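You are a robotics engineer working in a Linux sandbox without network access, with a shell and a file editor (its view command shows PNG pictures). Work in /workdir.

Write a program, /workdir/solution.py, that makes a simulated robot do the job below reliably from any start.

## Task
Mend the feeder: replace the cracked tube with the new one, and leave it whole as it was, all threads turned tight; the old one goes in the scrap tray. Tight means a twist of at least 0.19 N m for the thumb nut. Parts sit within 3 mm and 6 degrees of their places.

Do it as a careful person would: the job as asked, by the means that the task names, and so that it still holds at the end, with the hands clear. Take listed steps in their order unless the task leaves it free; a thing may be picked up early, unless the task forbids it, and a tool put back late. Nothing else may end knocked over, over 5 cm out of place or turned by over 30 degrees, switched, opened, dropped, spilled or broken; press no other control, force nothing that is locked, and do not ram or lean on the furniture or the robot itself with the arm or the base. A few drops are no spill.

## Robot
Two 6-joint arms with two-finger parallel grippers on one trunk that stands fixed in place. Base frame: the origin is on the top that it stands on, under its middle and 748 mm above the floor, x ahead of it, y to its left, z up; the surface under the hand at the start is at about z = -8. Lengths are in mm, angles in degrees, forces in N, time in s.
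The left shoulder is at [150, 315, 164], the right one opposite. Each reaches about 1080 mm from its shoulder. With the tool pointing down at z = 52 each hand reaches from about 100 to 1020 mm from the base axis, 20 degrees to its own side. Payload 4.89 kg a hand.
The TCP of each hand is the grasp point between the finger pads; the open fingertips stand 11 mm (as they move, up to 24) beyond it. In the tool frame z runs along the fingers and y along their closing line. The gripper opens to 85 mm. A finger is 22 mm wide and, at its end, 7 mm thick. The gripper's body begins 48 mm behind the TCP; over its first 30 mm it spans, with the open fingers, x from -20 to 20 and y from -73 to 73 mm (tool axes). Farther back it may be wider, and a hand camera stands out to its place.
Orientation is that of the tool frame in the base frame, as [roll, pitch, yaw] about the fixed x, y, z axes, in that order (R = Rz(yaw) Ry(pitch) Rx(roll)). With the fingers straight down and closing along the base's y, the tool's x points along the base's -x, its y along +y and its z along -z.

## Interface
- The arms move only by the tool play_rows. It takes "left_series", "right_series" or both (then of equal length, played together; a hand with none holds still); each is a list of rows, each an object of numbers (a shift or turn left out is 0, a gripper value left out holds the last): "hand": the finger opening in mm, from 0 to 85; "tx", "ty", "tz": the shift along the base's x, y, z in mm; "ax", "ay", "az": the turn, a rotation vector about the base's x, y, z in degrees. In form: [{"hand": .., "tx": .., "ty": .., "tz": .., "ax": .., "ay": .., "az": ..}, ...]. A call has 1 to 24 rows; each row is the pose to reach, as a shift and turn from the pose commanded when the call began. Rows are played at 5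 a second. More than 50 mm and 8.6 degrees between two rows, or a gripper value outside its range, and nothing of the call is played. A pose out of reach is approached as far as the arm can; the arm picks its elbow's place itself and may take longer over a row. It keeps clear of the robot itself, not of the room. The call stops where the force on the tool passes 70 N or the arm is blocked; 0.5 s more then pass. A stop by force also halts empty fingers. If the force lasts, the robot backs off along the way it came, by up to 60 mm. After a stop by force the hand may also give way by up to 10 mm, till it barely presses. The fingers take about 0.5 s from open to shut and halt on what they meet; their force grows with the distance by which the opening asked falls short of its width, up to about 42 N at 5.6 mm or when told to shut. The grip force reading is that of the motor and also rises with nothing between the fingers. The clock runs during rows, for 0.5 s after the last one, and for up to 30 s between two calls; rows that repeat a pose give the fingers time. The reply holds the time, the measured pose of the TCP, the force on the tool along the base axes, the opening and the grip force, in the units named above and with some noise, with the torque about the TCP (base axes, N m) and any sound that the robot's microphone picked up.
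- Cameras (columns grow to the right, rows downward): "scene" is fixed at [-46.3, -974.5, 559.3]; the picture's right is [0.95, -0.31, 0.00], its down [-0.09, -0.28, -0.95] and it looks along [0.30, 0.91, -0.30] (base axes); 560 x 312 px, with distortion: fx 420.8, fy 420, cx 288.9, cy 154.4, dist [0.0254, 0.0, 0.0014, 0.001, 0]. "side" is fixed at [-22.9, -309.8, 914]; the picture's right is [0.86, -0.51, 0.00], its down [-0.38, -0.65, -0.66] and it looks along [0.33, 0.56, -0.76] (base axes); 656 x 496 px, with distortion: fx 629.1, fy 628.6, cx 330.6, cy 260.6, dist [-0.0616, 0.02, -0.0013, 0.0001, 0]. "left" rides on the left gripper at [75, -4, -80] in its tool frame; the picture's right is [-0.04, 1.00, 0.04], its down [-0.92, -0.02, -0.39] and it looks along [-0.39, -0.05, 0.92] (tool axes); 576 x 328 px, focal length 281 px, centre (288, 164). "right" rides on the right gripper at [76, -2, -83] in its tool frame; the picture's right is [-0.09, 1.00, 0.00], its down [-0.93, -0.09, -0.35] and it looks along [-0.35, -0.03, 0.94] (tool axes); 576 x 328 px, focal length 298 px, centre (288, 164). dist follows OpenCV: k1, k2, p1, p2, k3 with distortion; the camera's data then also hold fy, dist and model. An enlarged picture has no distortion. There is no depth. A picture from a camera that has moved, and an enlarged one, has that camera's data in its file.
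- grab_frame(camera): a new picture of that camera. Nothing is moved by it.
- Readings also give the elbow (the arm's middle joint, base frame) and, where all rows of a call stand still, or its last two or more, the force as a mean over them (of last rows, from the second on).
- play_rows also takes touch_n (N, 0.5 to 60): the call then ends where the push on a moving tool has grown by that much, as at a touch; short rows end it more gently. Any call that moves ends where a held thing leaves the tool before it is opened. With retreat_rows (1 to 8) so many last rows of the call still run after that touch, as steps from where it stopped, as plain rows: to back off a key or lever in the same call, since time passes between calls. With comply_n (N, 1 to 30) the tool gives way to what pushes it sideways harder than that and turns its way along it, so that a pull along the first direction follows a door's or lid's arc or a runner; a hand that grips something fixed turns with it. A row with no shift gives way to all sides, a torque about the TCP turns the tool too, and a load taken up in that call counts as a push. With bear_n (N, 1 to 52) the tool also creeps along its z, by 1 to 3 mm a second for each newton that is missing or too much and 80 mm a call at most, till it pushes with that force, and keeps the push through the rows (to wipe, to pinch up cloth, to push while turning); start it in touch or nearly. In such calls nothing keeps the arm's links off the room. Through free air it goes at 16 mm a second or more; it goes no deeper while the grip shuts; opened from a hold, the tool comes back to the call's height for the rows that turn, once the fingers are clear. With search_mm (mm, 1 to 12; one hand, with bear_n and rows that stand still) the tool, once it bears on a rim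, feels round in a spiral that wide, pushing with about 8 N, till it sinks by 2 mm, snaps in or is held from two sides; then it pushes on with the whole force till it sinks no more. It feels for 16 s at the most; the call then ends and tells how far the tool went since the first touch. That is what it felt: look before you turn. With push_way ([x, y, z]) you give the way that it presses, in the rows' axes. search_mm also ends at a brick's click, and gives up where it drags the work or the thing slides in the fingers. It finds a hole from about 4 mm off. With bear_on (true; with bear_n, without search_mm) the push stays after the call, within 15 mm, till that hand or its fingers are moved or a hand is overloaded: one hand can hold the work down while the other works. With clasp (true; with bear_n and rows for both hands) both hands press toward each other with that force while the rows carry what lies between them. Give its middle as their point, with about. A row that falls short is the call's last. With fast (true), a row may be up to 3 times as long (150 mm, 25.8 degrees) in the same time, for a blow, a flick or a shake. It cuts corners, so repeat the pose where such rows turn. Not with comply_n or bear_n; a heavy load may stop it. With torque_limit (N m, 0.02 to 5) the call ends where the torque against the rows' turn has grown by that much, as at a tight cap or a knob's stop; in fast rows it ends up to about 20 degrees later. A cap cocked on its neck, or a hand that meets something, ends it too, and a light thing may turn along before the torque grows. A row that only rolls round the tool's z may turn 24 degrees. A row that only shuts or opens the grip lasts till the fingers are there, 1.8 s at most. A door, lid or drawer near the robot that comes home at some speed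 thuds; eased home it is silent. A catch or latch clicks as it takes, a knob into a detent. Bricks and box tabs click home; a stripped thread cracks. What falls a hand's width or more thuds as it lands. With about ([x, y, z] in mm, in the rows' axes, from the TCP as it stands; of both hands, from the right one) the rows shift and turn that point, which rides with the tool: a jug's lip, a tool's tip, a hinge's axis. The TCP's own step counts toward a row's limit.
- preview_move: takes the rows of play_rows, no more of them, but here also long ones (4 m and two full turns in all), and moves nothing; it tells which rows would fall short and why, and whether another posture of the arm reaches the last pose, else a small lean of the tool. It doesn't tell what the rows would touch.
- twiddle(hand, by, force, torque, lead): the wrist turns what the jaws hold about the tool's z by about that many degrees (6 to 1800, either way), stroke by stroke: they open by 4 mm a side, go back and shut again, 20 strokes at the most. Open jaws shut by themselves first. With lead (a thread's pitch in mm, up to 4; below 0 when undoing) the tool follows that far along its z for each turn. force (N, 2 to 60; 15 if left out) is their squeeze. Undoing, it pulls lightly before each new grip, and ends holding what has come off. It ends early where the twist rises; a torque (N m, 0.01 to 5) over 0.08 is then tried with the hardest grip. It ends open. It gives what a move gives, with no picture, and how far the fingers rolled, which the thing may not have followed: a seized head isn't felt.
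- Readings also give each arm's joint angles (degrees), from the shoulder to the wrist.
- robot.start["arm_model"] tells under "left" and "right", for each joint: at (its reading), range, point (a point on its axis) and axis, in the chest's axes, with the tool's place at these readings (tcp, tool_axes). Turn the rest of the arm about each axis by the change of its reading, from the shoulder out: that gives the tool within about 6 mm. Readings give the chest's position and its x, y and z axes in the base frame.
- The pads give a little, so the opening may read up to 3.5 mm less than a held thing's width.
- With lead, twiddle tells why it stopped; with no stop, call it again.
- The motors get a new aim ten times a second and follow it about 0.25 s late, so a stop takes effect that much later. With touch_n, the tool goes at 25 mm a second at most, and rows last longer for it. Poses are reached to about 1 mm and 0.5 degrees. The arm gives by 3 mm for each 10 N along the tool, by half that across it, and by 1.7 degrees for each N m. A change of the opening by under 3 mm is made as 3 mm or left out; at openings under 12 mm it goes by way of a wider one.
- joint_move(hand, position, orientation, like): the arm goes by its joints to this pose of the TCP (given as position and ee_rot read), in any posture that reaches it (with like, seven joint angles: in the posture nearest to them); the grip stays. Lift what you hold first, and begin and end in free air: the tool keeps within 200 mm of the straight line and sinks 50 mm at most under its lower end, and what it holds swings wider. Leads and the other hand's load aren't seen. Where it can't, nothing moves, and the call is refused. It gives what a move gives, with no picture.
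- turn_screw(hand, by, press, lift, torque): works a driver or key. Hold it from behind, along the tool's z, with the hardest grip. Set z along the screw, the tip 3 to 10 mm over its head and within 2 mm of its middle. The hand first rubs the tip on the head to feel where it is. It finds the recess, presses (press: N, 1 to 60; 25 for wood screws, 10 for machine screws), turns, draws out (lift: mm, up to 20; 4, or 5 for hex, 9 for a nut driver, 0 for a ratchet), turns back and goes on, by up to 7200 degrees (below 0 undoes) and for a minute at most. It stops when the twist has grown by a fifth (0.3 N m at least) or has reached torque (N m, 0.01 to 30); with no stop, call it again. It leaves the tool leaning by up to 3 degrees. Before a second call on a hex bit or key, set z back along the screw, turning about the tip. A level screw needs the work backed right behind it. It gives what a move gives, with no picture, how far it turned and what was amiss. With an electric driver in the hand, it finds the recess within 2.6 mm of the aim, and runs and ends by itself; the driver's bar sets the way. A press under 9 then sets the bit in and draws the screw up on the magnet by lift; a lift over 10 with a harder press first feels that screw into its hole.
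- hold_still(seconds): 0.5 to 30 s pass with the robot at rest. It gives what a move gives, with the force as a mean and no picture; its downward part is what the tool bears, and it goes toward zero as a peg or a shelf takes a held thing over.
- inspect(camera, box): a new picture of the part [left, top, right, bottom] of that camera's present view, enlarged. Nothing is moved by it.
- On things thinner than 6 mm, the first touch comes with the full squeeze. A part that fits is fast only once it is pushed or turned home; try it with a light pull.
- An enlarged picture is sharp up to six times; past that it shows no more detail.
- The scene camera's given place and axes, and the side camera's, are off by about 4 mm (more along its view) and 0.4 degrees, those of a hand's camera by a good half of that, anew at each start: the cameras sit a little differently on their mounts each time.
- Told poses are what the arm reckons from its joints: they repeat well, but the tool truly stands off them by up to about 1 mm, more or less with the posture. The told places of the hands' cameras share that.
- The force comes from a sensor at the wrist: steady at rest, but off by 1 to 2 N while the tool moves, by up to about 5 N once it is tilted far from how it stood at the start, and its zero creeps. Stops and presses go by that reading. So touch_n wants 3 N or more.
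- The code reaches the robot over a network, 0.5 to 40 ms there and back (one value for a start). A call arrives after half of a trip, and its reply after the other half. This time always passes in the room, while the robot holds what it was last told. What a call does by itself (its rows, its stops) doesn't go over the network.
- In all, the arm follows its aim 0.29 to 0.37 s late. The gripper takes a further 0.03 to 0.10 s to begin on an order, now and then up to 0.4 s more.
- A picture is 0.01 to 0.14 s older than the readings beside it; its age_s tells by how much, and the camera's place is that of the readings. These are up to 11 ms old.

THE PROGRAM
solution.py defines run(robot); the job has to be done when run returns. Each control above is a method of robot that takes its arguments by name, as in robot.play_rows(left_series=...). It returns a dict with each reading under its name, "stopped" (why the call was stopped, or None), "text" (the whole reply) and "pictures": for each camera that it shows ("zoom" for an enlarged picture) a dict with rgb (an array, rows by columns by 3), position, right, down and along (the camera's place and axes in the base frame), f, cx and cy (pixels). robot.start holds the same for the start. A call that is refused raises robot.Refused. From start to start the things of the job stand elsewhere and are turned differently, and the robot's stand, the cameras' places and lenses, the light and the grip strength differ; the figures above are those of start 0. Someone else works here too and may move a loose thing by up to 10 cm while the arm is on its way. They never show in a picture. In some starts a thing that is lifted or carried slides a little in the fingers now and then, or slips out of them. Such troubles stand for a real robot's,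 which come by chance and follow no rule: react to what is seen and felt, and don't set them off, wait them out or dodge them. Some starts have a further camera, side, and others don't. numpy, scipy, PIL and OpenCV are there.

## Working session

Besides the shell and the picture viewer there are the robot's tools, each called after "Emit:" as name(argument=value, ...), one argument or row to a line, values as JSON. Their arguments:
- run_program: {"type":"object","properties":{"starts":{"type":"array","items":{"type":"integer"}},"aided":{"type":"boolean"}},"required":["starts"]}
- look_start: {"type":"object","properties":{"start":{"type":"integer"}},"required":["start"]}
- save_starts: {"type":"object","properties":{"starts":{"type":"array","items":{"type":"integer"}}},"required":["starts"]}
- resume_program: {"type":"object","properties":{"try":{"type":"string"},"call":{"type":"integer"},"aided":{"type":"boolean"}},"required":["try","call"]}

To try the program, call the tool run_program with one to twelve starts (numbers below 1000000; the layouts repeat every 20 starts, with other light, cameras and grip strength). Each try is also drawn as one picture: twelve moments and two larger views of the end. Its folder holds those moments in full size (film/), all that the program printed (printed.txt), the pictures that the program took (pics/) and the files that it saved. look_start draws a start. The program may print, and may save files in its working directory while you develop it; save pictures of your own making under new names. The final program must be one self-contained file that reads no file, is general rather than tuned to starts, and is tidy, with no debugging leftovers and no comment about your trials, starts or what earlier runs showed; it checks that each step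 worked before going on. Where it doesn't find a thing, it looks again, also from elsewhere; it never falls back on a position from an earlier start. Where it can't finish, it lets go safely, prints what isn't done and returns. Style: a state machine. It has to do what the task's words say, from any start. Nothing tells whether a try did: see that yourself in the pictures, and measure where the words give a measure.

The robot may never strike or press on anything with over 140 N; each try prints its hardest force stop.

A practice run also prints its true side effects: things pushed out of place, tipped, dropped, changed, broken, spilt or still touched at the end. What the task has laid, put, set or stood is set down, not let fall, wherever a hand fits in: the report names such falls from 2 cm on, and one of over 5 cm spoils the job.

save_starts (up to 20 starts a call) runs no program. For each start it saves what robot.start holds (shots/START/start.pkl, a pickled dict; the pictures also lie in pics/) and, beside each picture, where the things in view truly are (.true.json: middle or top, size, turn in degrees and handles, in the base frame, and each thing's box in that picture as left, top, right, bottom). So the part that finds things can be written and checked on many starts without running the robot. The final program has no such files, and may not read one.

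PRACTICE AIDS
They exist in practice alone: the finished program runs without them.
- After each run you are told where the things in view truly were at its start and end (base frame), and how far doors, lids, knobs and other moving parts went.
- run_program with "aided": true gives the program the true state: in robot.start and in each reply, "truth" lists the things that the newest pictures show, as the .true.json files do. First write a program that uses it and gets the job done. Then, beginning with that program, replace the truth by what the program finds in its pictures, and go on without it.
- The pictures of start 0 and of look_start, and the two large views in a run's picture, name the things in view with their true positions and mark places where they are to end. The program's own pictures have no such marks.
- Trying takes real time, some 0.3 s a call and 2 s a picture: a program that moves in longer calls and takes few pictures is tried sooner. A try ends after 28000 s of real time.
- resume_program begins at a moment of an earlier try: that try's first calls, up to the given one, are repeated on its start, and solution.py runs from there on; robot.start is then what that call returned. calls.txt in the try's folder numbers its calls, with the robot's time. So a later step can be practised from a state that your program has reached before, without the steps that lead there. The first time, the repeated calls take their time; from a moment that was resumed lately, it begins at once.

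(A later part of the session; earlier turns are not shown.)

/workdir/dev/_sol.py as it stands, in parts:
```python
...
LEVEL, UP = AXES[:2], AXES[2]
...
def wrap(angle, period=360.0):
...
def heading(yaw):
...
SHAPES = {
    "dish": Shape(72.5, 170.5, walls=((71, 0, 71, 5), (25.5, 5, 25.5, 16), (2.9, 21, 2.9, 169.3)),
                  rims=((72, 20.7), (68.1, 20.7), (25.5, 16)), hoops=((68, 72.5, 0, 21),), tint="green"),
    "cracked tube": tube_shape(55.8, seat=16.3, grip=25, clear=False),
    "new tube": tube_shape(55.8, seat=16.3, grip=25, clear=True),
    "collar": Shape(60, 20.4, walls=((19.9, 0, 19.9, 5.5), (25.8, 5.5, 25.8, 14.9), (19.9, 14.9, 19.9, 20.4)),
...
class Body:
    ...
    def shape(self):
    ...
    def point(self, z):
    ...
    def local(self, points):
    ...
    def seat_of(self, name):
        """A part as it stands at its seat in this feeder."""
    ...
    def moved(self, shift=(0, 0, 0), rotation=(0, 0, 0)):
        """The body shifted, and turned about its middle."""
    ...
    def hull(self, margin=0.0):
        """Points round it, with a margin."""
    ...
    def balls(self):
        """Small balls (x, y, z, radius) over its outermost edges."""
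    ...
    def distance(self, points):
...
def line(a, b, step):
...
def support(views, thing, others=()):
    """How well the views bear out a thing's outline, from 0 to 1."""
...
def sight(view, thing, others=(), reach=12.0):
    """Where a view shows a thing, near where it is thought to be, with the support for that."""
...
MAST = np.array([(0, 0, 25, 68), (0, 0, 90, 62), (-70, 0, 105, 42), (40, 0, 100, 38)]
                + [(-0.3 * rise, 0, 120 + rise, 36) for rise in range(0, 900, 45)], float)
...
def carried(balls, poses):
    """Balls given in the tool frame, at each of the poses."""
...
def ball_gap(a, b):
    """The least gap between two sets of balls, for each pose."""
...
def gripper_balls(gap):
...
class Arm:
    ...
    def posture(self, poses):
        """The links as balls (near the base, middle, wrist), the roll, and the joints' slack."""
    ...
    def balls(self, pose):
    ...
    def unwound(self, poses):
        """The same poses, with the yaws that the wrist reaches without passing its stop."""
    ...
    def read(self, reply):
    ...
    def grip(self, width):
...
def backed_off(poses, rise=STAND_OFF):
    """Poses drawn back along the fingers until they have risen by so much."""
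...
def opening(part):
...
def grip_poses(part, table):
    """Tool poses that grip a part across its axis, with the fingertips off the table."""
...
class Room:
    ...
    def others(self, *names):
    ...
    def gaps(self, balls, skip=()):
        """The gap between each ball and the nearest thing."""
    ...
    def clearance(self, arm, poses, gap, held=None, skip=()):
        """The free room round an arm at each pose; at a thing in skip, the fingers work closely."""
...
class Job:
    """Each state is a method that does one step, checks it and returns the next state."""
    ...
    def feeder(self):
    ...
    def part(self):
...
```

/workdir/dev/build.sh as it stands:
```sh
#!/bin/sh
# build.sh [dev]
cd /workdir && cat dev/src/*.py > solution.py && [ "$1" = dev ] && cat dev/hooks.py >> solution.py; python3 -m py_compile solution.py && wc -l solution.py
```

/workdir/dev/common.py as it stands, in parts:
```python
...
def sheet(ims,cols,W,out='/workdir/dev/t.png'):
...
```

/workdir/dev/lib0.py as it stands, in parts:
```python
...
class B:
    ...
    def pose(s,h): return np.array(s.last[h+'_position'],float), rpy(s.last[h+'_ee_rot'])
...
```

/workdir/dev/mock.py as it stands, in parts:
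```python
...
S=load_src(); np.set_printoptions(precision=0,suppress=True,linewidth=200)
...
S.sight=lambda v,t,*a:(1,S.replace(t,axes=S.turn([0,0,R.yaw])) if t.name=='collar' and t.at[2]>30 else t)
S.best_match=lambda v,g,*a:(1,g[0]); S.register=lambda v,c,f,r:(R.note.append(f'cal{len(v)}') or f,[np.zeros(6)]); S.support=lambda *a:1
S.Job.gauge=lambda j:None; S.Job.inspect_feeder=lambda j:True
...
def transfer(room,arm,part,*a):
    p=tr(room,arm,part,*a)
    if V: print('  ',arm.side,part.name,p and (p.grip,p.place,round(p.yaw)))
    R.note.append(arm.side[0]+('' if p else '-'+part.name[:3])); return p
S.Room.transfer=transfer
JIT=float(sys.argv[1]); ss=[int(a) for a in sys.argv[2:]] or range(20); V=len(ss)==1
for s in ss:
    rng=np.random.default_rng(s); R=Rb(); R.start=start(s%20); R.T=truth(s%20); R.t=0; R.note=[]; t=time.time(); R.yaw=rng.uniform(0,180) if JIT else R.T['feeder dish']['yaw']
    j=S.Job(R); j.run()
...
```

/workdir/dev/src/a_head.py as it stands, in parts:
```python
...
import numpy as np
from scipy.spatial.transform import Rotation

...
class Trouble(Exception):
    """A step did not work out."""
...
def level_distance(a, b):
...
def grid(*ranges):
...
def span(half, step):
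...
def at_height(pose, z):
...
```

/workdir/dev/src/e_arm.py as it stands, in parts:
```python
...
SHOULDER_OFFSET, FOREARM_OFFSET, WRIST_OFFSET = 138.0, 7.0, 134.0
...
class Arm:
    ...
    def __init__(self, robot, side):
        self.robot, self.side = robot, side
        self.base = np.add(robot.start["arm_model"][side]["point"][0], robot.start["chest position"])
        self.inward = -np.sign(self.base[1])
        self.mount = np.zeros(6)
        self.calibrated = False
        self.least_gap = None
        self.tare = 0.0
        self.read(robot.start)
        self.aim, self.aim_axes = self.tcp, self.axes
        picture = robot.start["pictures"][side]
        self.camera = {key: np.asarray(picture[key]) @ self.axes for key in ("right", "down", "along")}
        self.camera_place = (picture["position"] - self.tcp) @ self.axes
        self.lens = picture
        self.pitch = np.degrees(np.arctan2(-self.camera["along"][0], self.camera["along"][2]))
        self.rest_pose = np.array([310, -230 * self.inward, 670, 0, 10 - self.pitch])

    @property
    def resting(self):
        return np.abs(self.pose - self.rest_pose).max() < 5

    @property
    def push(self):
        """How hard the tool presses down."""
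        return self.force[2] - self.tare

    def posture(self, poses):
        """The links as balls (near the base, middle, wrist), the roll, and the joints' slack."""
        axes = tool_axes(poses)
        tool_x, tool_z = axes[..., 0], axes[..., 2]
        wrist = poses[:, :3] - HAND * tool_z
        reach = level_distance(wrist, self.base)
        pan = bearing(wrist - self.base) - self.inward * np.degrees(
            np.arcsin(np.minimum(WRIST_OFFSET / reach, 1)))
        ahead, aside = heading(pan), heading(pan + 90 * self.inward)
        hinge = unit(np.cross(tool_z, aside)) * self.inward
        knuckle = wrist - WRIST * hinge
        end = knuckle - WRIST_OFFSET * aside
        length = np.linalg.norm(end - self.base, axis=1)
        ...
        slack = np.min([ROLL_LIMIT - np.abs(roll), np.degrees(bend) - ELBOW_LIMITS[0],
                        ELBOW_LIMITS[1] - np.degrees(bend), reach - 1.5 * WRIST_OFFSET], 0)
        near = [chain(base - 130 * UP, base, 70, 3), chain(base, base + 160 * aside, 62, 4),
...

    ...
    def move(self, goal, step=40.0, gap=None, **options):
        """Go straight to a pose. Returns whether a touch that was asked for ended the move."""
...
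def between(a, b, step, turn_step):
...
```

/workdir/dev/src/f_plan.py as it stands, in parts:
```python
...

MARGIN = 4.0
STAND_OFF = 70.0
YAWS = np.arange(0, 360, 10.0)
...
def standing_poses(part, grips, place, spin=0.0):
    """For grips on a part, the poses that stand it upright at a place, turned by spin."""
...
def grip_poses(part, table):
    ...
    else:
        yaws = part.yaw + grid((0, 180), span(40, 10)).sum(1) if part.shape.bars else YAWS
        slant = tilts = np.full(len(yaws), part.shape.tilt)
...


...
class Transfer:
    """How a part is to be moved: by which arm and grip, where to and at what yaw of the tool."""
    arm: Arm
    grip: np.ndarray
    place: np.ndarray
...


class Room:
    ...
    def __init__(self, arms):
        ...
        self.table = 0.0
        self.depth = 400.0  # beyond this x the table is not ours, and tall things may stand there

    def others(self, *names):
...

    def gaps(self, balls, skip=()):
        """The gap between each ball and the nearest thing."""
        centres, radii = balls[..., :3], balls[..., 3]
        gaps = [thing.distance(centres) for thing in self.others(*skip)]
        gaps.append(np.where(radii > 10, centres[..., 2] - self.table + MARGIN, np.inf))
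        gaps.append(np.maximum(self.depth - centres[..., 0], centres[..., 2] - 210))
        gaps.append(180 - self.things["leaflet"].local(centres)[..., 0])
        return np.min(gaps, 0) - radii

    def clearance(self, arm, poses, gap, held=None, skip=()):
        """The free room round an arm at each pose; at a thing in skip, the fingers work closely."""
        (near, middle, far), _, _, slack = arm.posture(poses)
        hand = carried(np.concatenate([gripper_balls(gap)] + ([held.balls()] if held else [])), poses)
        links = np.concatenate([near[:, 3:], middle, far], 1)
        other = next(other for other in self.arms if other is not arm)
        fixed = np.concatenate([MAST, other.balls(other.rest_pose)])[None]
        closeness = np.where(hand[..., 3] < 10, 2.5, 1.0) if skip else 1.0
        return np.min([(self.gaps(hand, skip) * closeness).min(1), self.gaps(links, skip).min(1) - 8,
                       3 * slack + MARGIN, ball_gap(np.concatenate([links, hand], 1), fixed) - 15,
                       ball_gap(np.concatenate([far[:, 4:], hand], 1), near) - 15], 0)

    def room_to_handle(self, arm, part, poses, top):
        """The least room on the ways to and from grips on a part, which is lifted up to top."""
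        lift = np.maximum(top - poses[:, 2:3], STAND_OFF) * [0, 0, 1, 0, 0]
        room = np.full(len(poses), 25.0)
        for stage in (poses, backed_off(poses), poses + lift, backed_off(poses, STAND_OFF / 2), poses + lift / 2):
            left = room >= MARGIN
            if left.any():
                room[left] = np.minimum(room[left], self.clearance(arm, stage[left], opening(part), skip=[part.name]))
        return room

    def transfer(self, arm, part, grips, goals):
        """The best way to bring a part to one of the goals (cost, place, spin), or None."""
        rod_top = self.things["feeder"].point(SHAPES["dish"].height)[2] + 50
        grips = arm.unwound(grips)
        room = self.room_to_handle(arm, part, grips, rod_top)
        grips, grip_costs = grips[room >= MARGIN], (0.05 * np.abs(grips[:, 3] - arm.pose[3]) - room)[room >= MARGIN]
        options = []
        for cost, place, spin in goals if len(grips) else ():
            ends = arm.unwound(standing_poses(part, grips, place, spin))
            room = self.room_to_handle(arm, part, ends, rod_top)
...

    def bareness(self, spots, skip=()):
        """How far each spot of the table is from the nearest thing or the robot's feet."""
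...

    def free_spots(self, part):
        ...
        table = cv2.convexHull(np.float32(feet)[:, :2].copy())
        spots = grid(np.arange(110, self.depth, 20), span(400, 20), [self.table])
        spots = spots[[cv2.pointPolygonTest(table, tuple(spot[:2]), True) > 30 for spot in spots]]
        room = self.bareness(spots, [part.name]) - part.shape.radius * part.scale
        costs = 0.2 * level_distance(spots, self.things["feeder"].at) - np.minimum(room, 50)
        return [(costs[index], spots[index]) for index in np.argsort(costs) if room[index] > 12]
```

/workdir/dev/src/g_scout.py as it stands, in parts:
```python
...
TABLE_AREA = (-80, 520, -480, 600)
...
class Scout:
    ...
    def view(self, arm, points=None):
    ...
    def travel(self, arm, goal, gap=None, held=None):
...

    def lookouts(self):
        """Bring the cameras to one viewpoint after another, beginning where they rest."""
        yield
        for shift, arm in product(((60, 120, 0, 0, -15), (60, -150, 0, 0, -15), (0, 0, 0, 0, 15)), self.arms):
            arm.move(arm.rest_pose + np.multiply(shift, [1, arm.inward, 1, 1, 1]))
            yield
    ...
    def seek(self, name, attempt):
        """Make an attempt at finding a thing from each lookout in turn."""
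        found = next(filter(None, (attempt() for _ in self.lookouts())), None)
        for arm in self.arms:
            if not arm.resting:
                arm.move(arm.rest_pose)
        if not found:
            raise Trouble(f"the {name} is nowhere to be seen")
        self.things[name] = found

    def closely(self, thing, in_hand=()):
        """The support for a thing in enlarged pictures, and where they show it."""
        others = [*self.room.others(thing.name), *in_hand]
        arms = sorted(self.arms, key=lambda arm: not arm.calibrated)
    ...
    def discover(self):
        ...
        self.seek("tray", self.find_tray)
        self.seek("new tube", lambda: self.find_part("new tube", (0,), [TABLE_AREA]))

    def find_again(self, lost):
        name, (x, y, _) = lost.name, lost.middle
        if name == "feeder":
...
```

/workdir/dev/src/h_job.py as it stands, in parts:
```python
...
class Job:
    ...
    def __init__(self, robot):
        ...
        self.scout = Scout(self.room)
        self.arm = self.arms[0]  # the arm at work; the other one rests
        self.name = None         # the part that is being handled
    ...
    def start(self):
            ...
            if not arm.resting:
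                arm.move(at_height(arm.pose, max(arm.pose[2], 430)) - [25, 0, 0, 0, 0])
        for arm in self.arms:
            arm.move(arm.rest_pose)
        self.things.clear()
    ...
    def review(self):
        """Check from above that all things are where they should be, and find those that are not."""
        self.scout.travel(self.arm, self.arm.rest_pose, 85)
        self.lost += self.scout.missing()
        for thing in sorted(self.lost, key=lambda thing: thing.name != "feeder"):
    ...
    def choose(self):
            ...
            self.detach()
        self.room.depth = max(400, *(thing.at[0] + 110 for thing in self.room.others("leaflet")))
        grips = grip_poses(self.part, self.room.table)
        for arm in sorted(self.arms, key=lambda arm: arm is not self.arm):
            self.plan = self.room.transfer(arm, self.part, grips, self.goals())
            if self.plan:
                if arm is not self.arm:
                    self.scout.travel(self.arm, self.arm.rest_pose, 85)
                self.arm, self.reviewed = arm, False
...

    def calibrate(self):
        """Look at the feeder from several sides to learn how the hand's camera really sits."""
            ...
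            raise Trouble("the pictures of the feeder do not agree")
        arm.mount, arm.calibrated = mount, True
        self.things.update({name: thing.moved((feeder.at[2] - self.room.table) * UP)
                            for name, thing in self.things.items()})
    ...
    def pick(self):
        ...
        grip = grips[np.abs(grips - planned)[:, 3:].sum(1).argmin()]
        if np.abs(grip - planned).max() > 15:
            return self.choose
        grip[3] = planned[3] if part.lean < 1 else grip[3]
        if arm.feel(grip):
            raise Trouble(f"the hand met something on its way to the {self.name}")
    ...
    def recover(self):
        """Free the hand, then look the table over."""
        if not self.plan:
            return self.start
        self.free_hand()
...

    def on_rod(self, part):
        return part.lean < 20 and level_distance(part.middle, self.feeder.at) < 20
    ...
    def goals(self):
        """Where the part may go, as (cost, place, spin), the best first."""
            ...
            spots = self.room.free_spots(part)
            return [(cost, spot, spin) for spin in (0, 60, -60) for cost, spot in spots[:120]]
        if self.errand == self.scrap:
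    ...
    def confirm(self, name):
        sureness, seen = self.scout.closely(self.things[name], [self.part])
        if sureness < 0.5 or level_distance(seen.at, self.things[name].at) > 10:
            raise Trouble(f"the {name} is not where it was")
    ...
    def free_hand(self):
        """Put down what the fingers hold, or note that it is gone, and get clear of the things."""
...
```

```bash
cd /workdir/dev && python3 - <<'EOF'
s=open('mock.py').read()
s=s.replace("JIT=float(sys.argv[1])","""def terms(room,arm,poses,gap,skip,held=None):
    (near,middle,far),_,roll,slack=arm.posture(poses)
    hand=S.carried(S.gripper_balls(gap),poses); links=np.concatenate([near[:,3:],middle,far],1)
    other=next(o for o in room.arms if o is not arm); al=np.concatenate([links,hand],1)
    d={t.name[0].upper() if t.name in('feeder','leaflet','tray') else 'p':(t.distance(al[...,:3])-al[...,3]).min(1) for t in room.others(*skip)}
    d.update(g=np.minimum(room.gaps(hand,skip).min(1),room.gaps(links,skip).min(1)-8)+8.1,j=3*slack+4,r=3*(168-np.abs(roll))+3.9,m=S.ball_gap(al,S.MAST[None])-15,o=S.ball_gap(al,other.balls(other.rest_pose)[None])-15,s=S.ball_gap(np.concatenate([far[:,4:],hand],1),near)-15)
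    return d
def why(j,part,P=None):
    room=j.room; top=j.rod_top+50
    for arm in j.arms:
        P=arm.unwound(S.grip_poses(S.replace(part,name='short tube') if part.name=='collar' else part,room.table)); out=[]
        for st in (P,S.backed_off(P),P+np.maximum(top-P[:,2:3],70)*[0,0,1,0,0]):
            d=terms(room,arm,st,S.opening(part),[part.name]); k=list(d); v=np.array([d[q] for q in k]); c=room.clearance(arm,st,S.opening(part),skip=[part.name])
            out.append(''.join('.' if c[i]>=4 else k[v[:,i].argmin()] for i in range(len(P))))
        print('    ',arm.side[0],part.name[:3],part.at,round(part.yaw),' '.join(out))
def stop(j):
    if W and not j.held: why(j,j.part); j.errand==j.mount and why(j,j.feeder.seat_of(j.name))
S.Job.recover=stop
W='w' in sys.argv and not sys.argv.remove('w')
JIT=float(sys.argv[1])""")
open('mock.py','w').write(s)
EOF
timeout 500 python3 mock.py 0 5 7 10 11 15 19 w 2>&1 | grep -v "^choose"
```

```text
     r col [ 303. -107.   65.] 0 ...ssssss...gggggggggrrrr........... ...jjjjj....ggggggggggggr........... ...............ggggrrrrr............
     l col [ 303. -107.   65.] 0 ...oo......rrrrgggggggggg........... mmoooooo...rrrggggggggggg..........m ..oooo.....rrrrrgggggg..............
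5 sim 109 cpu 2 r cal5 r r r r r-col l-col
     r col [ 232. -166.   61.] 0 sssjjjjjjjs...Lggggrrrrr............ ..jjjjjjjjss.LLLLggggrrrr.......mmm. ..jjjjjjjj.........rrrrr............
     l col [ 232. -166.   61.] 0 moooooooo.rrrrrggggggggg........mmmm moooooooojjjrrLLLgggggg.........mmmm oooooooooorrrrr...................mm
7 sim 106 cpu 2 r cal4 r r r r r-col l-col
     r nut [185. 264. 157.] 0 oooooooooooooooooooooooooooooooooooo oooooooooooooooooooooooooooooooooooo oooooooooooooooooooooooooooooooooooo
     l nut [185. 264. 157.] 0 jjjjjjjjjjjjjjjjrrrjjjjjjjjjjjjjjjjj jjjjjjjjjjjjjjjjrrrjjjjjjjjjjjjjjjjj jjjjjjjjjjjjjjjjrrrjjjjjjjjjjjjjjjjj
10 sim 7 cpu 0 l-nut r-nut
     r col [110. 160.  -2.] -143 mmmmmmmmmm.....TTTTpTTTTrroooooooooo ommmmmmmmmmm...........rrooooooooooo mmmmmmm..............ooooooooooooooo
     l col [110. 160.  -2.] -143 ...mmmmmmm.rrrrrTTTpTTTsjjjjjjggssss .mmmmmmmmmmrrrrrr.....sssjjjjjjjss.. ..mmmmm....rrrrrr.......jjjjjjjjjj..
     r col [346. -65.  69.] -143 ............gggggggggrrrr........... ....ss.......ggggggggggg............ ...............ggggrrrrr............
     l col [346. -65.  69.] -143 ............rrrgggggggggg........... ...oo.......rrgggggggggg............ ............rrrrrggggg..............
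11 sim 199 cpu 3 r cal5 r r r r r-col l cal5 l l l l-col r-col
     r sho [250. 300.  -8.] 0 ooooo.FFFFFFFFgggggggTjjjjjjjmmooooo oooommm...FFFFggggggjjjjjjjjjjmmoooo ooooo...............jjjjjjjjjjjooooo
     l sho [250. 300.  -8.] 0 ggssssFFFFFFFFFFrrrrrrTTTTssjjjjjjjj jjs.......FFFFggrrrrrrrr..sssjjjjjjj jjj.............rrrrrrr.ssssjjjjjjjj
     r sho [302. 149.  74.] -73 ..............gggggggrrrrr......ooo. mmm...........ggggggggrjjjjj..oooooo ......................rrrr......oooo
     l sho [302. 149.  74.] -73 .............rrrrrggggg......sssssss .............rrrggggggg.....jjjjjjj. .............rrrrr............jjj...
15 sim 205 cpu 3 l cal5 l l l l l l l l l l-sho r-sho
     r col [ 250. -320.   -5.] -142 gjjjjjjjjss...rgggggggg...g...ssssgg jjjjjjjssss.rrrggrgggggg.........ssj jjjjjjjjjssss.rrrrrrr............jjj
     l col [ 250. -320.   -5.] -142 ooooommjjjjjjjjjgggggggggFFFFFF.oooo oooommmjjjjjjjjjjjgggggggg.....moooo ooooojjjjjjjjjjjjj.............ooooo
     r col [298. -19.  64.] -82 .............gggggggggrrr........... ......s......ggggggggggrr.....oo.... ...............gggggrrrrr...........
     l col [298. -19.  64.] -82 ............rrrggggggggg............ mm..ooo....rrrgggggggggg............ ............rrrrgggggg..............
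19 sim 187 cpu 2 r cal5 r r r r r r r r-col l-col
```

```bash
cd /workdir/dev && python3 - <<'EOF'
p='src/a_head.py'; s=open(p).read()
s=s.replace("from scipy.spatial.transform","from scipy.sparse.csgraph import dijkstra\nfrom scipy.spatial.transform")
open(p,'w').write(s)

p='src/e_arm.py'; s=open(p).read()
s=s.replace("        self.rest_pose = np.array([310, -230 * self.inward, 670, 0, 10 - self.pitch])\n","""        self.lookout = np.array([310, -230 * self.inward, 670, 0, 10 - self.pitch])
        self.park = np.array([60, -200 * self.inward, 680, 40 * self.inward, 0])
""")
s=s.replace('''    @property
    def resting(self):
        return np.abs(self.pose - self.rest_pose).max() < 5

''','''    def stands_at(self, pose):
        return np.abs(self.pose - pose).max() < 4

''')
s=s.replace("reach - 1.5 * WRIST_OFFSET","reach - 1.3 * WRIST_OFFSET")
open(p,'w').write(s)

p='src/f_plan.py'; s=open(p).read()
s=s.replace("MARGIN = 4.0\n","MARGINS = (12.0, 4.0, 0.0)  # the room that a plan should leave, and what will do failing that\n")
s=s.replace("span(40, 10)).sum(1)","span(50, 10)).sum(1)")
s=s.replace("        self.depth = 400.0  # beyond this x the table is not ours, and tall things may stand there\n","        self.depth = 400.0  # beyond this x, other things may stand beside the leaflet\n")
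a=s.index("    def gaps("); b=s.index("    def bareness(")
s=s[:a]+'''    def gaps(self, balls, skip=()):
        """The gap between each ball and the nearest thing, the table or the wall."""
        centres, radii = balls[..., :3], balls[..., 3]
        behind, beside, _ = np.moveaxis(self.things["leaflet"].local(centres), -1, 0)
        gaps = [thing.distance(centres) for thing in self.others(*skip)]
        gaps.append(np.where(radii > 15, centres[..., 2] - self.table + 4, np.inf))
        gaps.append(np.max([self.depth - centres[..., 0], 240 - np.abs(beside), centres[..., 2] - 200], 0))
        return np.min(gaps + [180 - behind], 0) - radii

    def clearance(self, arm, poses, gap, held=None, skip=()):
        """The free room round an arm at each pose; at a thing in skip, the fingers need less."""
        (near, middle, far), _, _, slack = arm.posture(poses)
        balls = np.concatenate([gripper_balls(gap)] + ([held.balls()] if held else []))
        closeness = np.where(np.linalg.norm(balls[:, ::2], axis=1) < 80, 2.5, 1.0) if skip else 1.0
        hand, links = carried(balls, poses), np.concatenate([near[:, 3:], middle, far], 1)
        other = next(other for other in self.arms if other is not arm)
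        fixed = np.concatenate([MAST, other.balls(other.park)])[None]
        return np.min([(self.gaps(hand, skip) * closeness).min(1), self.gaps(links, skip).min(1) - 8,
                       3 * slack + 8, ball_gap(np.concatenate([links, hand], 1), fixed) - 12,
                       ball_gap(np.concatenate([far[:, 4:], hand], 1), near) - 12], 0)

    def room_to_handle(self, arm, part, poses, margin):
        """The least room on the ways to and from grips on a part, which is lifted over the rod."""
        top = self.things["feeder"].point(SHAPES["dish"].height)[2] + 60
        lift = np.maximum(top - poses[:, 2:3], STAND_OFF) * [0, 0, 1, 0, 0]
        room = np.full(len(poses), 25.0)
        for stage in (poses, backed_off(poses), poses + lift, backed_off(poses, STAND_OFF / 2), poses + lift / 2):
            left = room >= margin
            if left.any():
                room[left] = np.minimum(room[left], self.clearance(arm, stage[left], opening(part), skip=[part.name]))
        return np.where(room >= margin, room, -np.inf)

    def transfer(self, arm, part, grips, goals, margin):
        """The best way to bring a part to one of the goals (cost, place, spin), or None."""
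        grips = arm.unwound(grips)
        grip_costs = 0.05 * np.abs(grips[:, 3] - arm.pose[3]) - self.room_to_handle(arm, part, grips, margin)
        grips, grip_costs = grips[np.isfinite(grip_costs)], grip_costs[np.isfinite(grip_costs)]
        options = []
        for cost, place, spin in goals if len(grips) else ():
            ends = arm.unwound(standing_poses(part, grips, place, spin))
            costs = cost + grip_costs + 0.2 * np.abs(ends - grips)[:, 3] - self.room_to_handle(arm, part, ends, margin)
            best = costs.argmin()
            if np.isfinite(costs[best]):
                options.append((costs[best], Transfer(grips[best], place, ends[best, 3])))
            if len(options) == 16:
                break
        return min(options, key=lambda option: option[0], default=(0, None))[1]

    def route(self, arm, goal, gap, held=None):
        """The corners of the quickest free way to a goal, through a net of poses to pass by."""
        ends = np.array([arm.pose, goal])
        top = ends[:, 2].max()
        over = [at_height(end, z) for end, z in product(ends, (top, top + 40, top + 100, 340, 460))]
        scattered = np.random.default_rng(0).uniform((150, -350, 130, -180, 0), (450, 350, 560, 180, 45), (60, 5))
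        at_ends = self.clearance(arm, ends, gap, held) - 1
        for needed, growth in ((15, 0.15), (min(4, *at_ends), 0)):

            def free(poses):
                away = np.linalg.norm(poses[:, None] - ends, axis=2)
                return self.clearance(arm, poses, gap, held) >= np.minimum((at_ends + growth * away).min(1), needed)

            net = np.r_[over, arm.unwound(scattered)]
            net = np.r_[ends, net[free(net)]]
            steps = net[:, None] - net
            times = 0.5 + np.linalg.norm(steps[..., :3], axis=2) / 200 + np.linalg.norm(steps[..., 3:], axis=2) / 60
            checked = set()
            while len(checked) < 250:
                way, before = [1], dijkstra(times, indices=0, return_predecessors=True)[1]
                while way[0] > 0:
                    way.insert(0, before[way[0]])
                if way[0] < 0:
                    break
                leg = next((leg for leg in zip(way, way[1:]) if leg not in checked), None)
                if not leg:
                    return net[way[1:]]
                checked.add(leg)
                if not free(between(*net[list(leg)], 15, 5)).all():
                    times[leg] = np.inf
        raise Trouble(f"no free way was found for the {arm.side} arm")

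'''+s[b:]
s=s.replace('''by which arm and grip, where to and at what yaw of the tool."""
    arm: Arm
''','''by which grip, where to and at what yaw of the tool."""
''')
s=s.replace("grid(np.arange(110, self.depth, 20), span(400, 20), [self.table])","grid(np.arange(110, self.depth, 25), span(400, 25), [self.table])")
open(p,'w').write(s)

p='src/g_scout.py'; s=open(p).read()
s=s.replace("arm.rest_pose","arm.lookout").replace("beginning where they rest","beginning at their lookouts").replace("def lookouts(","def viewpoints(").replace("self.lookouts()","self.viewpoints()").replace("from each lookout in turn","from each viewpoint in turn")
s=s.replace('''        for arm in self.arms:
            if not arm.resting:
                arm.move(arm.lookout)
''','''        self.man_lookouts()
''')
s=s.replace('''    def viewpoints(self):''','''    def man_lookouts(self):
        for arm in self.arms:
            if not arm.stands_at(arm.lookout):
                arm.move(arm.lookout)

    def viewpoints(self):''')
s=s.replace("def closely(self, thing, in_hand=()):","def closely(self, thing):").replace("[*self.room.others(thing.name), *in_hand]","self.room.others(thing.name)")
s=s.replace('''[TABLE_AREA]))

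    def find_again''','''[TABLE_AREA]))
        self.room.depth = max(400, *(thing.at[0] + 110 for thing in self.room.others("leaflet")))

    def find_again''')
open(p,'w').write(s)

p='src/h_job.py'; s=open(p).read()
s=s.replace('''            if not arm.resting:
                arm.move(at_height(arm.pose, max(arm.pose[2], 430)) - [25, 0, 0, 0, 0])
        for arm in self.arms:
            arm.move(arm.rest_pose)
''','''            arm.move(at_height(arm.pose, max(arm.pose[2], 430)) - [25, 0, 0, 0, 0])
        self.scout.man_lookouts()
''')
s=s.replace("self.arm = self.arms[0]  # the arm at work; the other one rests","self.arm = None          # the arm at work; the other one is parked")
s=s.replace('''        self.scout.travel(self.arm, self.arm.rest_pose, 85)
        self.lost +=''','''        self.withdraw()
        self.scout.man_lookouts()
        self.lost +=''')
a=s.index("        self.room.depth = max"); b=s.index("    def calibrate(")
s=s[:a]+'''        grips, goals = grip_poses(self.part, self.room.table), self.goals()
        for margin, arm in product(MARGINS, sorted(self.arms, key=lambda arm: arm is not self.arm)):
            self.plan = self.room.transfer(arm, self.part, grips, goals, margin)
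            if self.plan:
                self.employ(arm)
                return self.calibrate if not arm.calibrated else self.aim if self.errand == self.mount else self.pick
        raise Trouble(f"neither arm has room to move the {self.name}")

'''+s[b:]
s=s.replace("        if not self.plan:\n            return self.start","        if not self.arm:\n            return self.start")
s=s.replace('''            if self.plan:
                self.free_hand()
                self.scout.travel(self.arm, self.arm.rest_pose, 85)''','''            if self.arm:
                self.free_hand()
                self.withdraw()''')
s=s.replace('''    def on_rod(self''','''    def withdraw(self):
        if not self.arm.stands_at(self.arm.lookout):
            self.scout.travel(self.arm, self.arm.lookout, 85)

    def employ(self, arm):
        """Make this the arm at work, and park the other."""
        if arm is not self.arm:
            self.withdraw()
        for other in self.arms:
            if other is not arm and not other.stands_at(other.park):
                other.move(other.park)
        if arm.stands_at(arm.park):
            arm.move(arm.lookout)
        self.arm, self.reviewed = arm, False

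    def on_rod(self''')
s=s.replace('''        sureness, seen = self.scout.closely(self.things[name], [self.part])
        if sureness < 0.5 or level_distance(seen.at, self.things[name].at) > 10:''','''        thing = self.things[name]
        sureness, seen = sight(self.scout.view(self.arm, thing.hull(10)), thing, [self.part])
        if sureness < 0.5 or level_distance(seen.at, thing.at) > 10:''')
s=s.replace("self.goals())\n            if not plan","self.goals(), 0)\n            if not plan")
open(p,'w').write(s)
EOF
sed -i 's/other.rest_pose/other.park/' mock.py; timeout 570 python3 mock.py 0 w 2>&1 | grep -v "^choose" | cut -c1-200
```

```text
0 sim 332 cpu 6 l cal5 l l l l l l l l-col r-col l-col r cal5 r-col l-col r r r r r
1 sim 336 cpu 6 l cal5 l l l l l l l l-col r-col l-col r cal5 r-col l-col r r r r r
2 sim 363 cpu 7 l cal5 l l l l l-col r cal5 r r-cra l l l-col r r r r r
3 sim 301 cpu 6 r cal5 r r r r r r r r r r r r
4 sim 357 cpu 7 l cal5 l l l l l l l-cra r cal5 r r r r r r r
     r col [ 303. -107.   65.] 0 ...ssssss..gggg.....rrrr............ ...ssjj....gggg....rrrrr............ ....................rrrr............
     l col [ 303. -107.   65.] 0 ...........rrrr..........gg......... mm.........rgrr....................m ...........rrrr.....................
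5 sim 107 cpu 3 r cal5 r r r r r-col l-col r-col l-col r-col l-col
6 sim 324 cpu 5 l cal5 l l l l l l l l l l l l
7 sim 380 cpu 7 r cal4 r r r r r-col l cal5 l l l l l l l-rin r r r
8 sim 312 cpu 7 l cal5 l l l l l l-cra r-cra l-cra r-cra l l l l l l l
9 sim 346 cpu 7 r cal5 r r r r r r-col l cal5 l l l l l l l l
10 sim 307 cpu 5 l cal4 l l l l l l l l l l l l
11 sim 320 cpu 6 r cal5 r r r r r r r r r r r r
12 sim 333 cpu 6 r cal5 r r r r r-col l cal5 l l l l l l l l l
13 sim 313 cpu 7 l cal5 l l l l l l l l l l l l l
14 sim 312 cpu 7 l cal5 l l l l l l l l l l l l l
15 sim 313 cpu 8 l cal5 l l l l l l l l l l l l l
16 sim 355 cpu 7 l cal5 l l l l l-col r cal5 r r r r r r r r r
17 sim 312 cpu 6 r cal5 r r r r r r r r r r r r
18 sim 312 cpu 6 l cal5 l l l l l-col r-col l l l l l l l l l
19 sim 307 cpu 5 r cal5 r r r r r r r r r r r r
```

```bash
cd /workdir/dev && python3 - <<'EOF'
p='src/h_job.py'; s=open(p).read()
s=s.replace('''        if np.abs(grip - planned).max() > 15:
            return self.choose
        grip[3] = planned[3] if part.lean < 1 else grip[3]
''','''        grip[3] = planned[3] if turning else grip[3]
        if np.abs(grip - planned).max() > 10:
            return self.choose
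''')
s=s.replace('''        arm.mount, arm.calibrated = mount, True
''','''        if "collar" in feeder.parts:
            rest = replace(feeder, parts=tuple(name for name in feeder.parts if name != "collar"))
            feeder = max((feeder.moved(rotation=spin * UP) for spin in span(90, 1.5)),
                         key=lambda turned: support(views, turned.seat_of("collar"), [rest]))
        arm.mount, arm.calibrated = mount, True
''')
s=s.replace('''            return [(cost, spot, spin) for spin in (0, 60, -60) for cost, spot in spots[:120]]''','''            return sorted(((cost, spot, spin) for (cost, spot), spin in product(spots, (0, 45, -45, 90, -90, 180))),
                          key=lambda goal: goal[0] + 0.4 * abs(goal[2]))''')
open(p,'w').write(s)
p='src/f_plan.py'; s=open(p).read()
s=s.replace("np.minimum(room, 50)","np.minimum(room, 30)")
open(p,'w').write(s)
s=open('mock.py').read()
s=s.replace("S.support=lambda *a:1","S.support=lambda v,t,*a:1-(t.name=='collar')*abs(S.wrap(t.yaw-R.yaw,180))")
s=s.replace("def stop(j):","""IM=[]
sc0=S.Job.scrap
def draw(j):
    im=np.full((330,560,3),255,np.uint8); q=lambda p:(int(300-p[1]/2),int(280-p[0]/2))
    G=S.grid(560-2*np.arange(330),600-2*np.arange(560),[0]); im[(j.room.bareness(G)<1).reshape(330,560)]=200
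    for t in j.room.others('leaflet','tray'):
        cv2.circle(im,q(t.at),int(t.shape.radius*t.scale/2),(0,120,0)); cv2.putText(im,t.name[:3],q(t.at),0,.4,(0,0,0))
    for side,p in R.plans:
        for a,y in((p.grip,p.grip[3]),(p.place,p.yaw)): p.grip[4] and cv2.line(im,q(a),q(a[:3]-150*S.heading(y)),(0,0,255) if side=='right' else (255,0,0))
    IM.append((im,str(s)))
def scrap(j): draw(j); return sc0(j)
S.Job.scrap=scrap
def stop(j):
    draw(j)""").replace("    if V: print('  ',arm.side","    if p: R.plans.append((arm.side,p))\n    if V: print('  ',arm.side").replace("R.note=[];","R.note=[]; R.plans=[];")+"sheet(IM,4,480)\n"
open('mock.py','w').write(s)
EOF
timeout 570 python3 mock.py 0 w 2>&1 | grep -v "^choose" | cut -c1-200
```

```text
0 sim 300 cpu 6 l cal5 l l l l l l l l l l l l
1 sim 323 cpu 7 l cal5 l l l l l l l l l l l l
2 sim 332 cpu 7 l cal5 l l l l l l l l l l l l
3 sim 301 cpu 6 r cal5 r r r r r r r r r r r r
4 sim 337 cpu 7 l cal5 l l l l l l-cra r cal5 r r r r r r r
5 sim 311 cpu 6 r cal5 r r r r r r r r r r r r
6 sim 343 cpu 6 l cal5 l l l l l l-cra r cal5 r r r r r-rin l l l
7 sim 326 cpu 6 r cal4 r r r r r r r r r r r r
8 sim 307 cpu 6 l cal5 l l l l l l-cra r-cra l-cra r-cra l l l l l l l
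9 sim 326 cpu 6 r cal5 r r r r r r r r r r r r
10 sim 299 cpu 5 l cal4 l l l l l l l l l l l l
11 sim 314 cpu 5 r cal5 r r r r r r r r r r r r
12 sim 302 cpu 5 r cal5 r r r r r r r r r r r r
13 sim 305 cpu 7 l cal5 l l l l l l l l l l l l
14 sim 305 cpu 6 l cal5 l l l l l l l l l l l l
15 sim 306 cpu 6 l cal5 l l l l l l l l l l l l
16 sim 301 cpu 6 l cal5 l l l l l l l l l l l l
17 sim 310 cpu 6 r cal5 r r r r r r r r r r r r
18 sim 338 cpu 8 l cal5 l l l l l l l l l l l l
19 sim 315 cpu 6 r cal5 r r r r r r r r r r r r
```

View /workdir/dev/t.png

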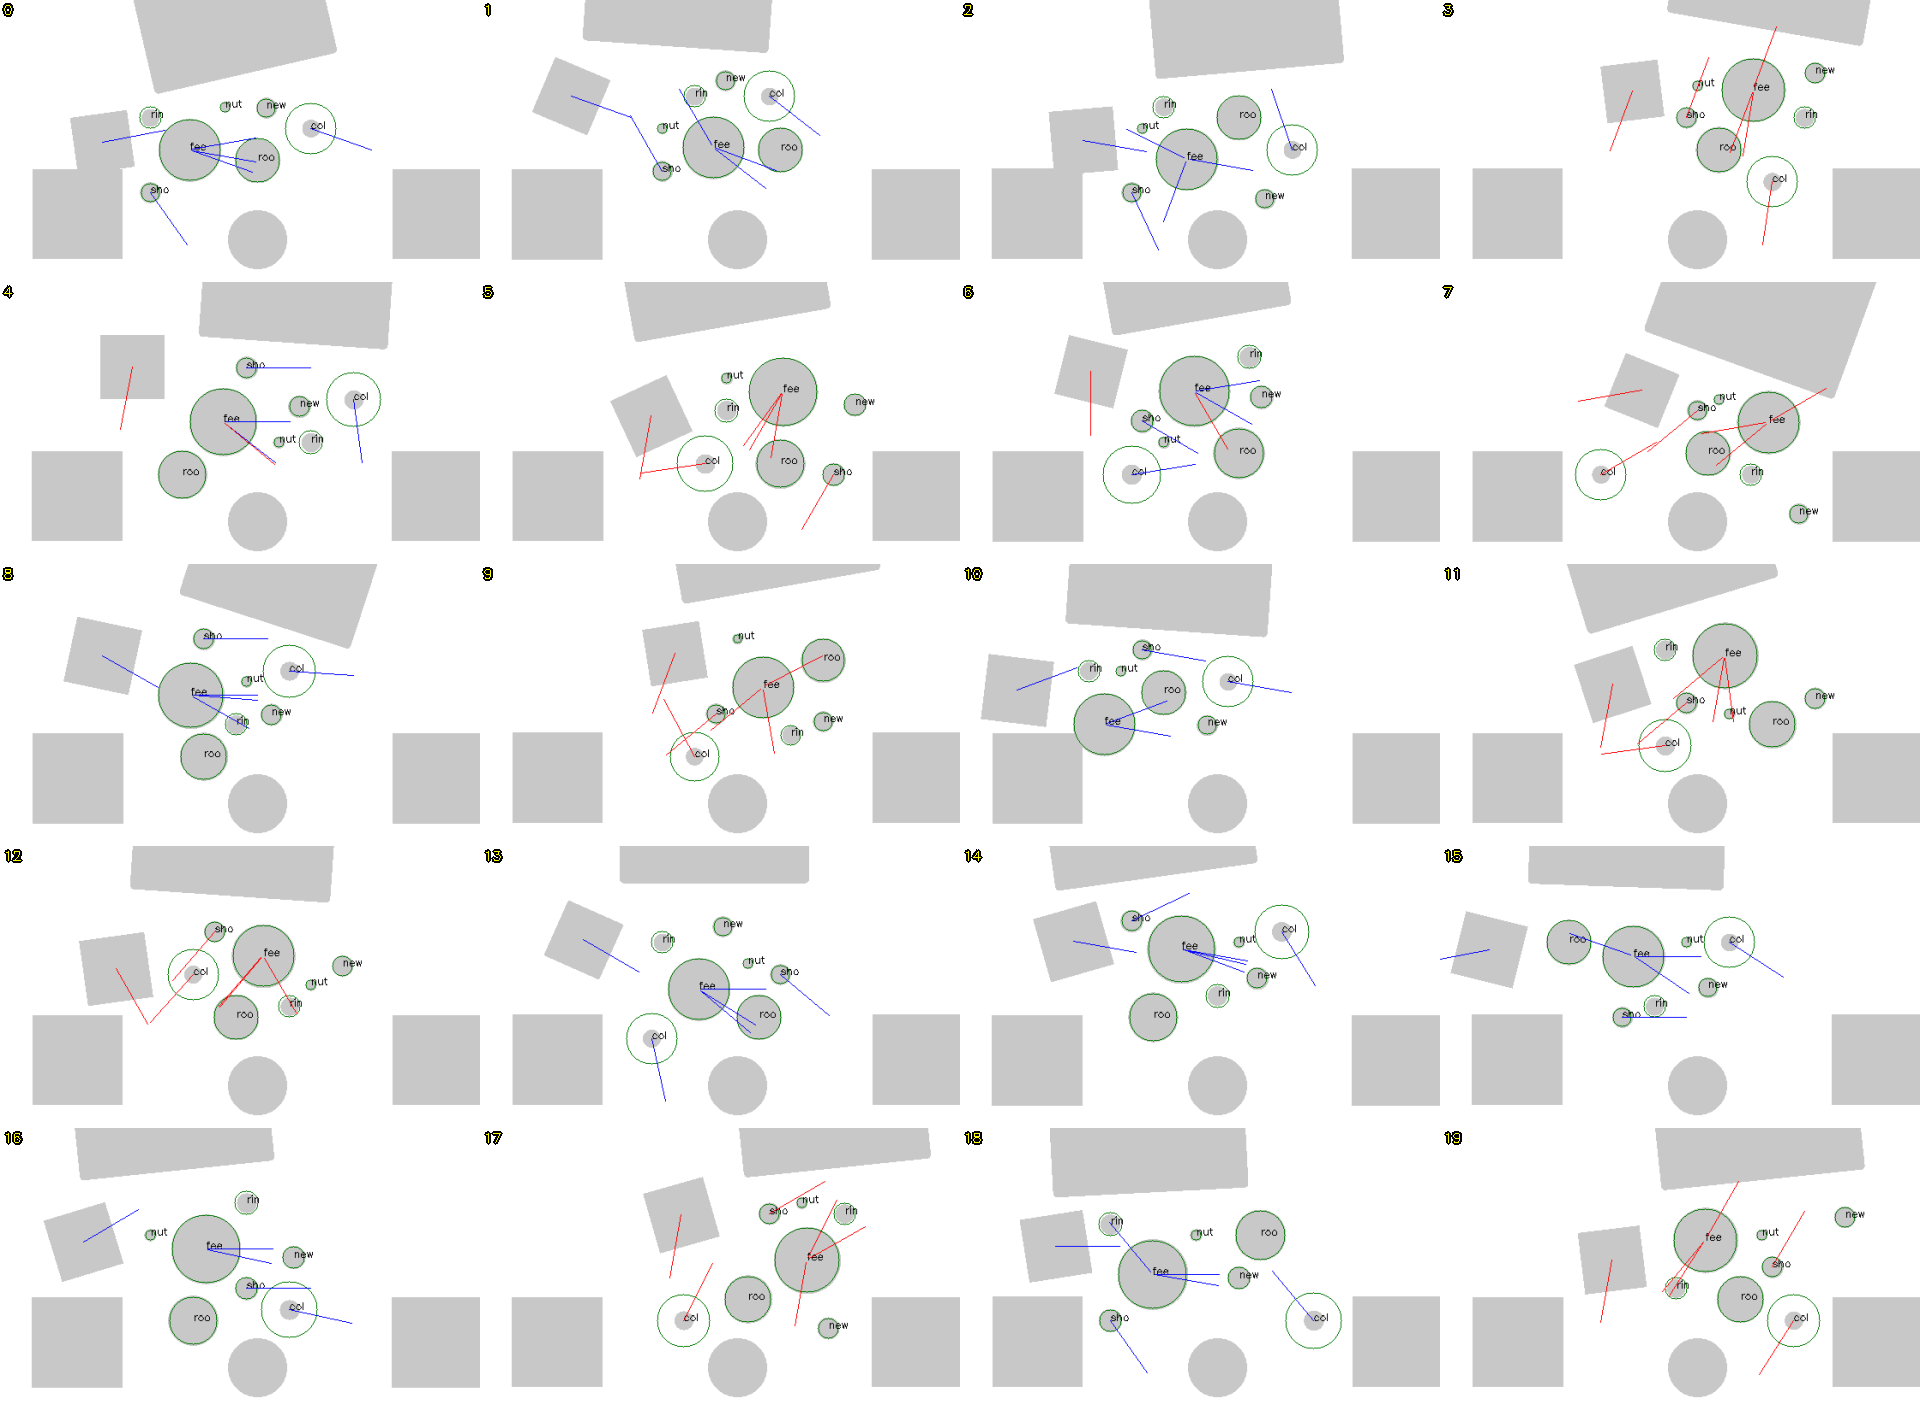

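```bash
cd /workdir/dev && ./build.sh dev
```

```text
1598 solution.py
```

Emit:
run_program(
  starts=[12,6,9],
  aided=true,
)

```text
start 12: the program ran to its end; ended at 1042 s after 777 calls; force stops 3, the hardest at 112 N; side effects: feeder roof is still touched; feeder nut is still touched; picture: runs/010_start12/film.png
truly, at the start (base frame, mm): feeder dish middle [303.0, -14.0, 85.0], turned -81.0 degrees; new tube middle [280.0, -199.0, 26.0], turned 98.0 degrees; perch collar middle [303.0, -14.0, 77.0], turned -81.0 degrees; short tube middle [303.0, -14.0, 101.0], turned -81.0 degrees; feeder roof middle [303.0, -14.0, 141.0], turned -81.0 degrees; thumb nut middle [303.0, -14.0, 175.0], turned -81.0 degrees; cracked tube middle [303.0, -14.0, 43.0], turned -81.0 degrees; scrap tray top [273.0, 330.0, 2.0], turned -82.0 degrees; bird seed carton middle [628.0, 501.0, 82.0], turned -92.0 degrees; leaflet middle [554.0, 57.0, 138.0], turned -94.0 degrees
truly, at the end (base frame, mm): feeder dish middle [338.0, -148.0, 85.0], turned -52.0 degrees; new tube middle [338.0, -149.0, 43.0], turned 140.0 degrees; perch collar middle [337.0, -148.0, 76.0], turned -36.0 degrees; short tube middle [338.0, -148.0, 101.0], turned -54.0 degrees; feeder roof middle [339.0, -148.0, 141.0], turned -52.0 degrees; thumb nut middle [338.0, -148.0, 175.0], turned -145.0 degrees; cracked tube middle [270.0, 328.0, 31.0], turned -81.0 degrees; scrap tray top [273.0, 330.0, 2.0], turned -82.0 degrees; leaflet middle [554.0, 57.0, 138.0], turned -94.0 degrees
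mount: the feeder is not where it was
mount: the short tube does not go down to its seat
screw: the nut does not run down
screw: the nut does not run down
unscrew: the nut does not come loose
unscrew: the nut does not come loose
unscrew: the nut does not come loose
unscrew: the nut does not come loose
recover: the right arm was held up: stopped in row 4 (right hand): the force on the tool passed its limit at 112 N (the readings are from after the stop); the commanded pose is now the measured one
recover: the right arm was held up: stopped in row 5 (right hand): the force on the tool passed its limit at 86 N (the readings are from after the stop); the commanded pose is now the measured one
give_up: the right arm was held up: stopped in row 5 (right hand): the force on the tool passed its limit at 94 N (the readings are from after the stop); the commanded pose is now the measured one
Not done: the nut is not mounted; the nut has not been tightened
end 1042.4 777 131

start 6: the program ran to its end; ended at 655 s after 422 calls; force stops 0; side effects: none; picture: runs/010_start6/film.png
truly, at the start (base frame, mm): feeder dish middle [305.0, 54.0, 96.0], turned -92.0 degrees; new tube middle [291.0, -103.0, 30.0], turned -154.0 degrees; perch collar middle [305.0, 54.0, 87.0], turned -92.0 degrees; short tube middle [305.0, 54.0, 114.0], turned -92.0 degrees; feeder roof middle [305.0, 54.0, 159.0], turned -92.0 degrees; thumb nut middle [305.0, 54.0, 198.0], turned -92.0 degrees; cracked tube middle [305.0, 54.0, 49.0], turned -92.0 degrees; scrap tray top [351.0, 295.0, 2.0], turned -104.0 degrees; bird seed carton middle [603.0, 427.0, 61.0], turned 105.0 degrees; leaflet middle [570.0, 53.0, 125.0], turned -80.0 degrees
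truly, at the end (base frame, mm): feeder dish middle [305.0, 54.0, 96.0], turned -92.0 degrees; new tube middle [305.0, 53.0, 49.0], turned -154.0 degrees; perch collar middle [305.0, 53.0, 87.0], turned 82.0 degrees; short tube middle [306.0, 53.0, 114.0], turned -92.0 degrees; feeder roof middle [306.0, 53.0, 159.0], turned -92.0 degrees; thumb nut middle [192.0, 141.0, 12.0], turned -94.0 degrees; cracked tube middle [354.0, 293.0, 34.0], turned -92.0 degrees; scrap tray top [351.0, 295.0, 2.0], turned -104.0 degrees
pick: the fingers did not close on the collar
mount: the part slipped out of the fingers
pick: the nut is not where it was
pick: the nut is not where it was
pick: the nut is not where it was
pick: the nut is not where it was
pick: the nut is not where it was
pick: the nut is not where it was
pick: the nut is not where it was
pick: the nut is not where it was
Not done: the nut is not mounted; the nut has not been tightened
end 655.4 422 132

start 9: the program ran to its end; ended at 1014 s after 665 calls; force stops 0; side effects: feeder nut is still touched; picture: runs/010_start9/film.png
truly, at the start (base frame, mm): feeder dish middle [272.0, -60.0, 78.0], turned -102.0 degrees; new tube middle [192.0, -200.0, 21.0], turned 110.0 degrees; perch collar middle [272.0, -60.0, 70.0], turned -102.0 degrees; short tube middle [272.0, -60.0, 94.0], turned -102.0 degrees; feeder roof middle [272.0, -60.0, 133.0], turned -102.0 degrees; thumb nut middle [272.0, -60.0, 166.0], turned -102.0 degrees; cracked tube middle [272.0, -60.0, 38.0], turned -102.0 degrees; scrap tray top [351.0, 146.0, -3.0], turned -81.0 degrees; leaflet middle [616.0, -84.0, 134.0], turned -80.0 degrees; scrap tray middle [351.0, 146.0, 8.0], turned -81.0 degrees
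truly, at the end (base frame, mm): feeder dish middle [280.0, -75.0, 78.0], turned -108.0 degrees; new tube middle [280.0, -75.0, 38.0], turned 103.0 degrees; perch collar middle [280.0, -76.0, 70.0], turned -112.0 degrees; short tube middle [280.0, -75.0, 94.0], turned -111.0 degrees; feeder roof middle [280.0, -75.0, 133.0], turned -112.0 degrees; thumb nut middle [226.0, 48.0, 10.0], turned 85.0 degrees; cracked tube middle [354.0, 148.0, 25.0], turned -105.0 degrees; scrap tray top [351.0, 146.0, -3.0], turned -81.0 degrees; scrap tray middle [351.0, 146.0, 8.0], turned -81.0 degrees; leaflet middle [616.0, -84.0, 134.0], turned -80.0 degrees; bird seed carton middle [548.0, 357.0, 24.0], turned -56.0 degrees
screw: the nut does not run down
unscrew: row 1 steps farther than a row can; nothing moved
recover: the part slipped out of the fingers
screw: the nut does not run down
put_aside: the nut did not come down on a bare place
recover: the nut did not come down on a bare place
recover: the nut did not come down on a bare place
recover: the nut did not come down on a bare place
recover: the nut did not come down on a bare place
recover: the nut did not come down on a bare place
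give_up: the nut did not come down on a bare place
Not done: the nut is not mounted; the nut has not been tightened
end 1014.1 664 92
```

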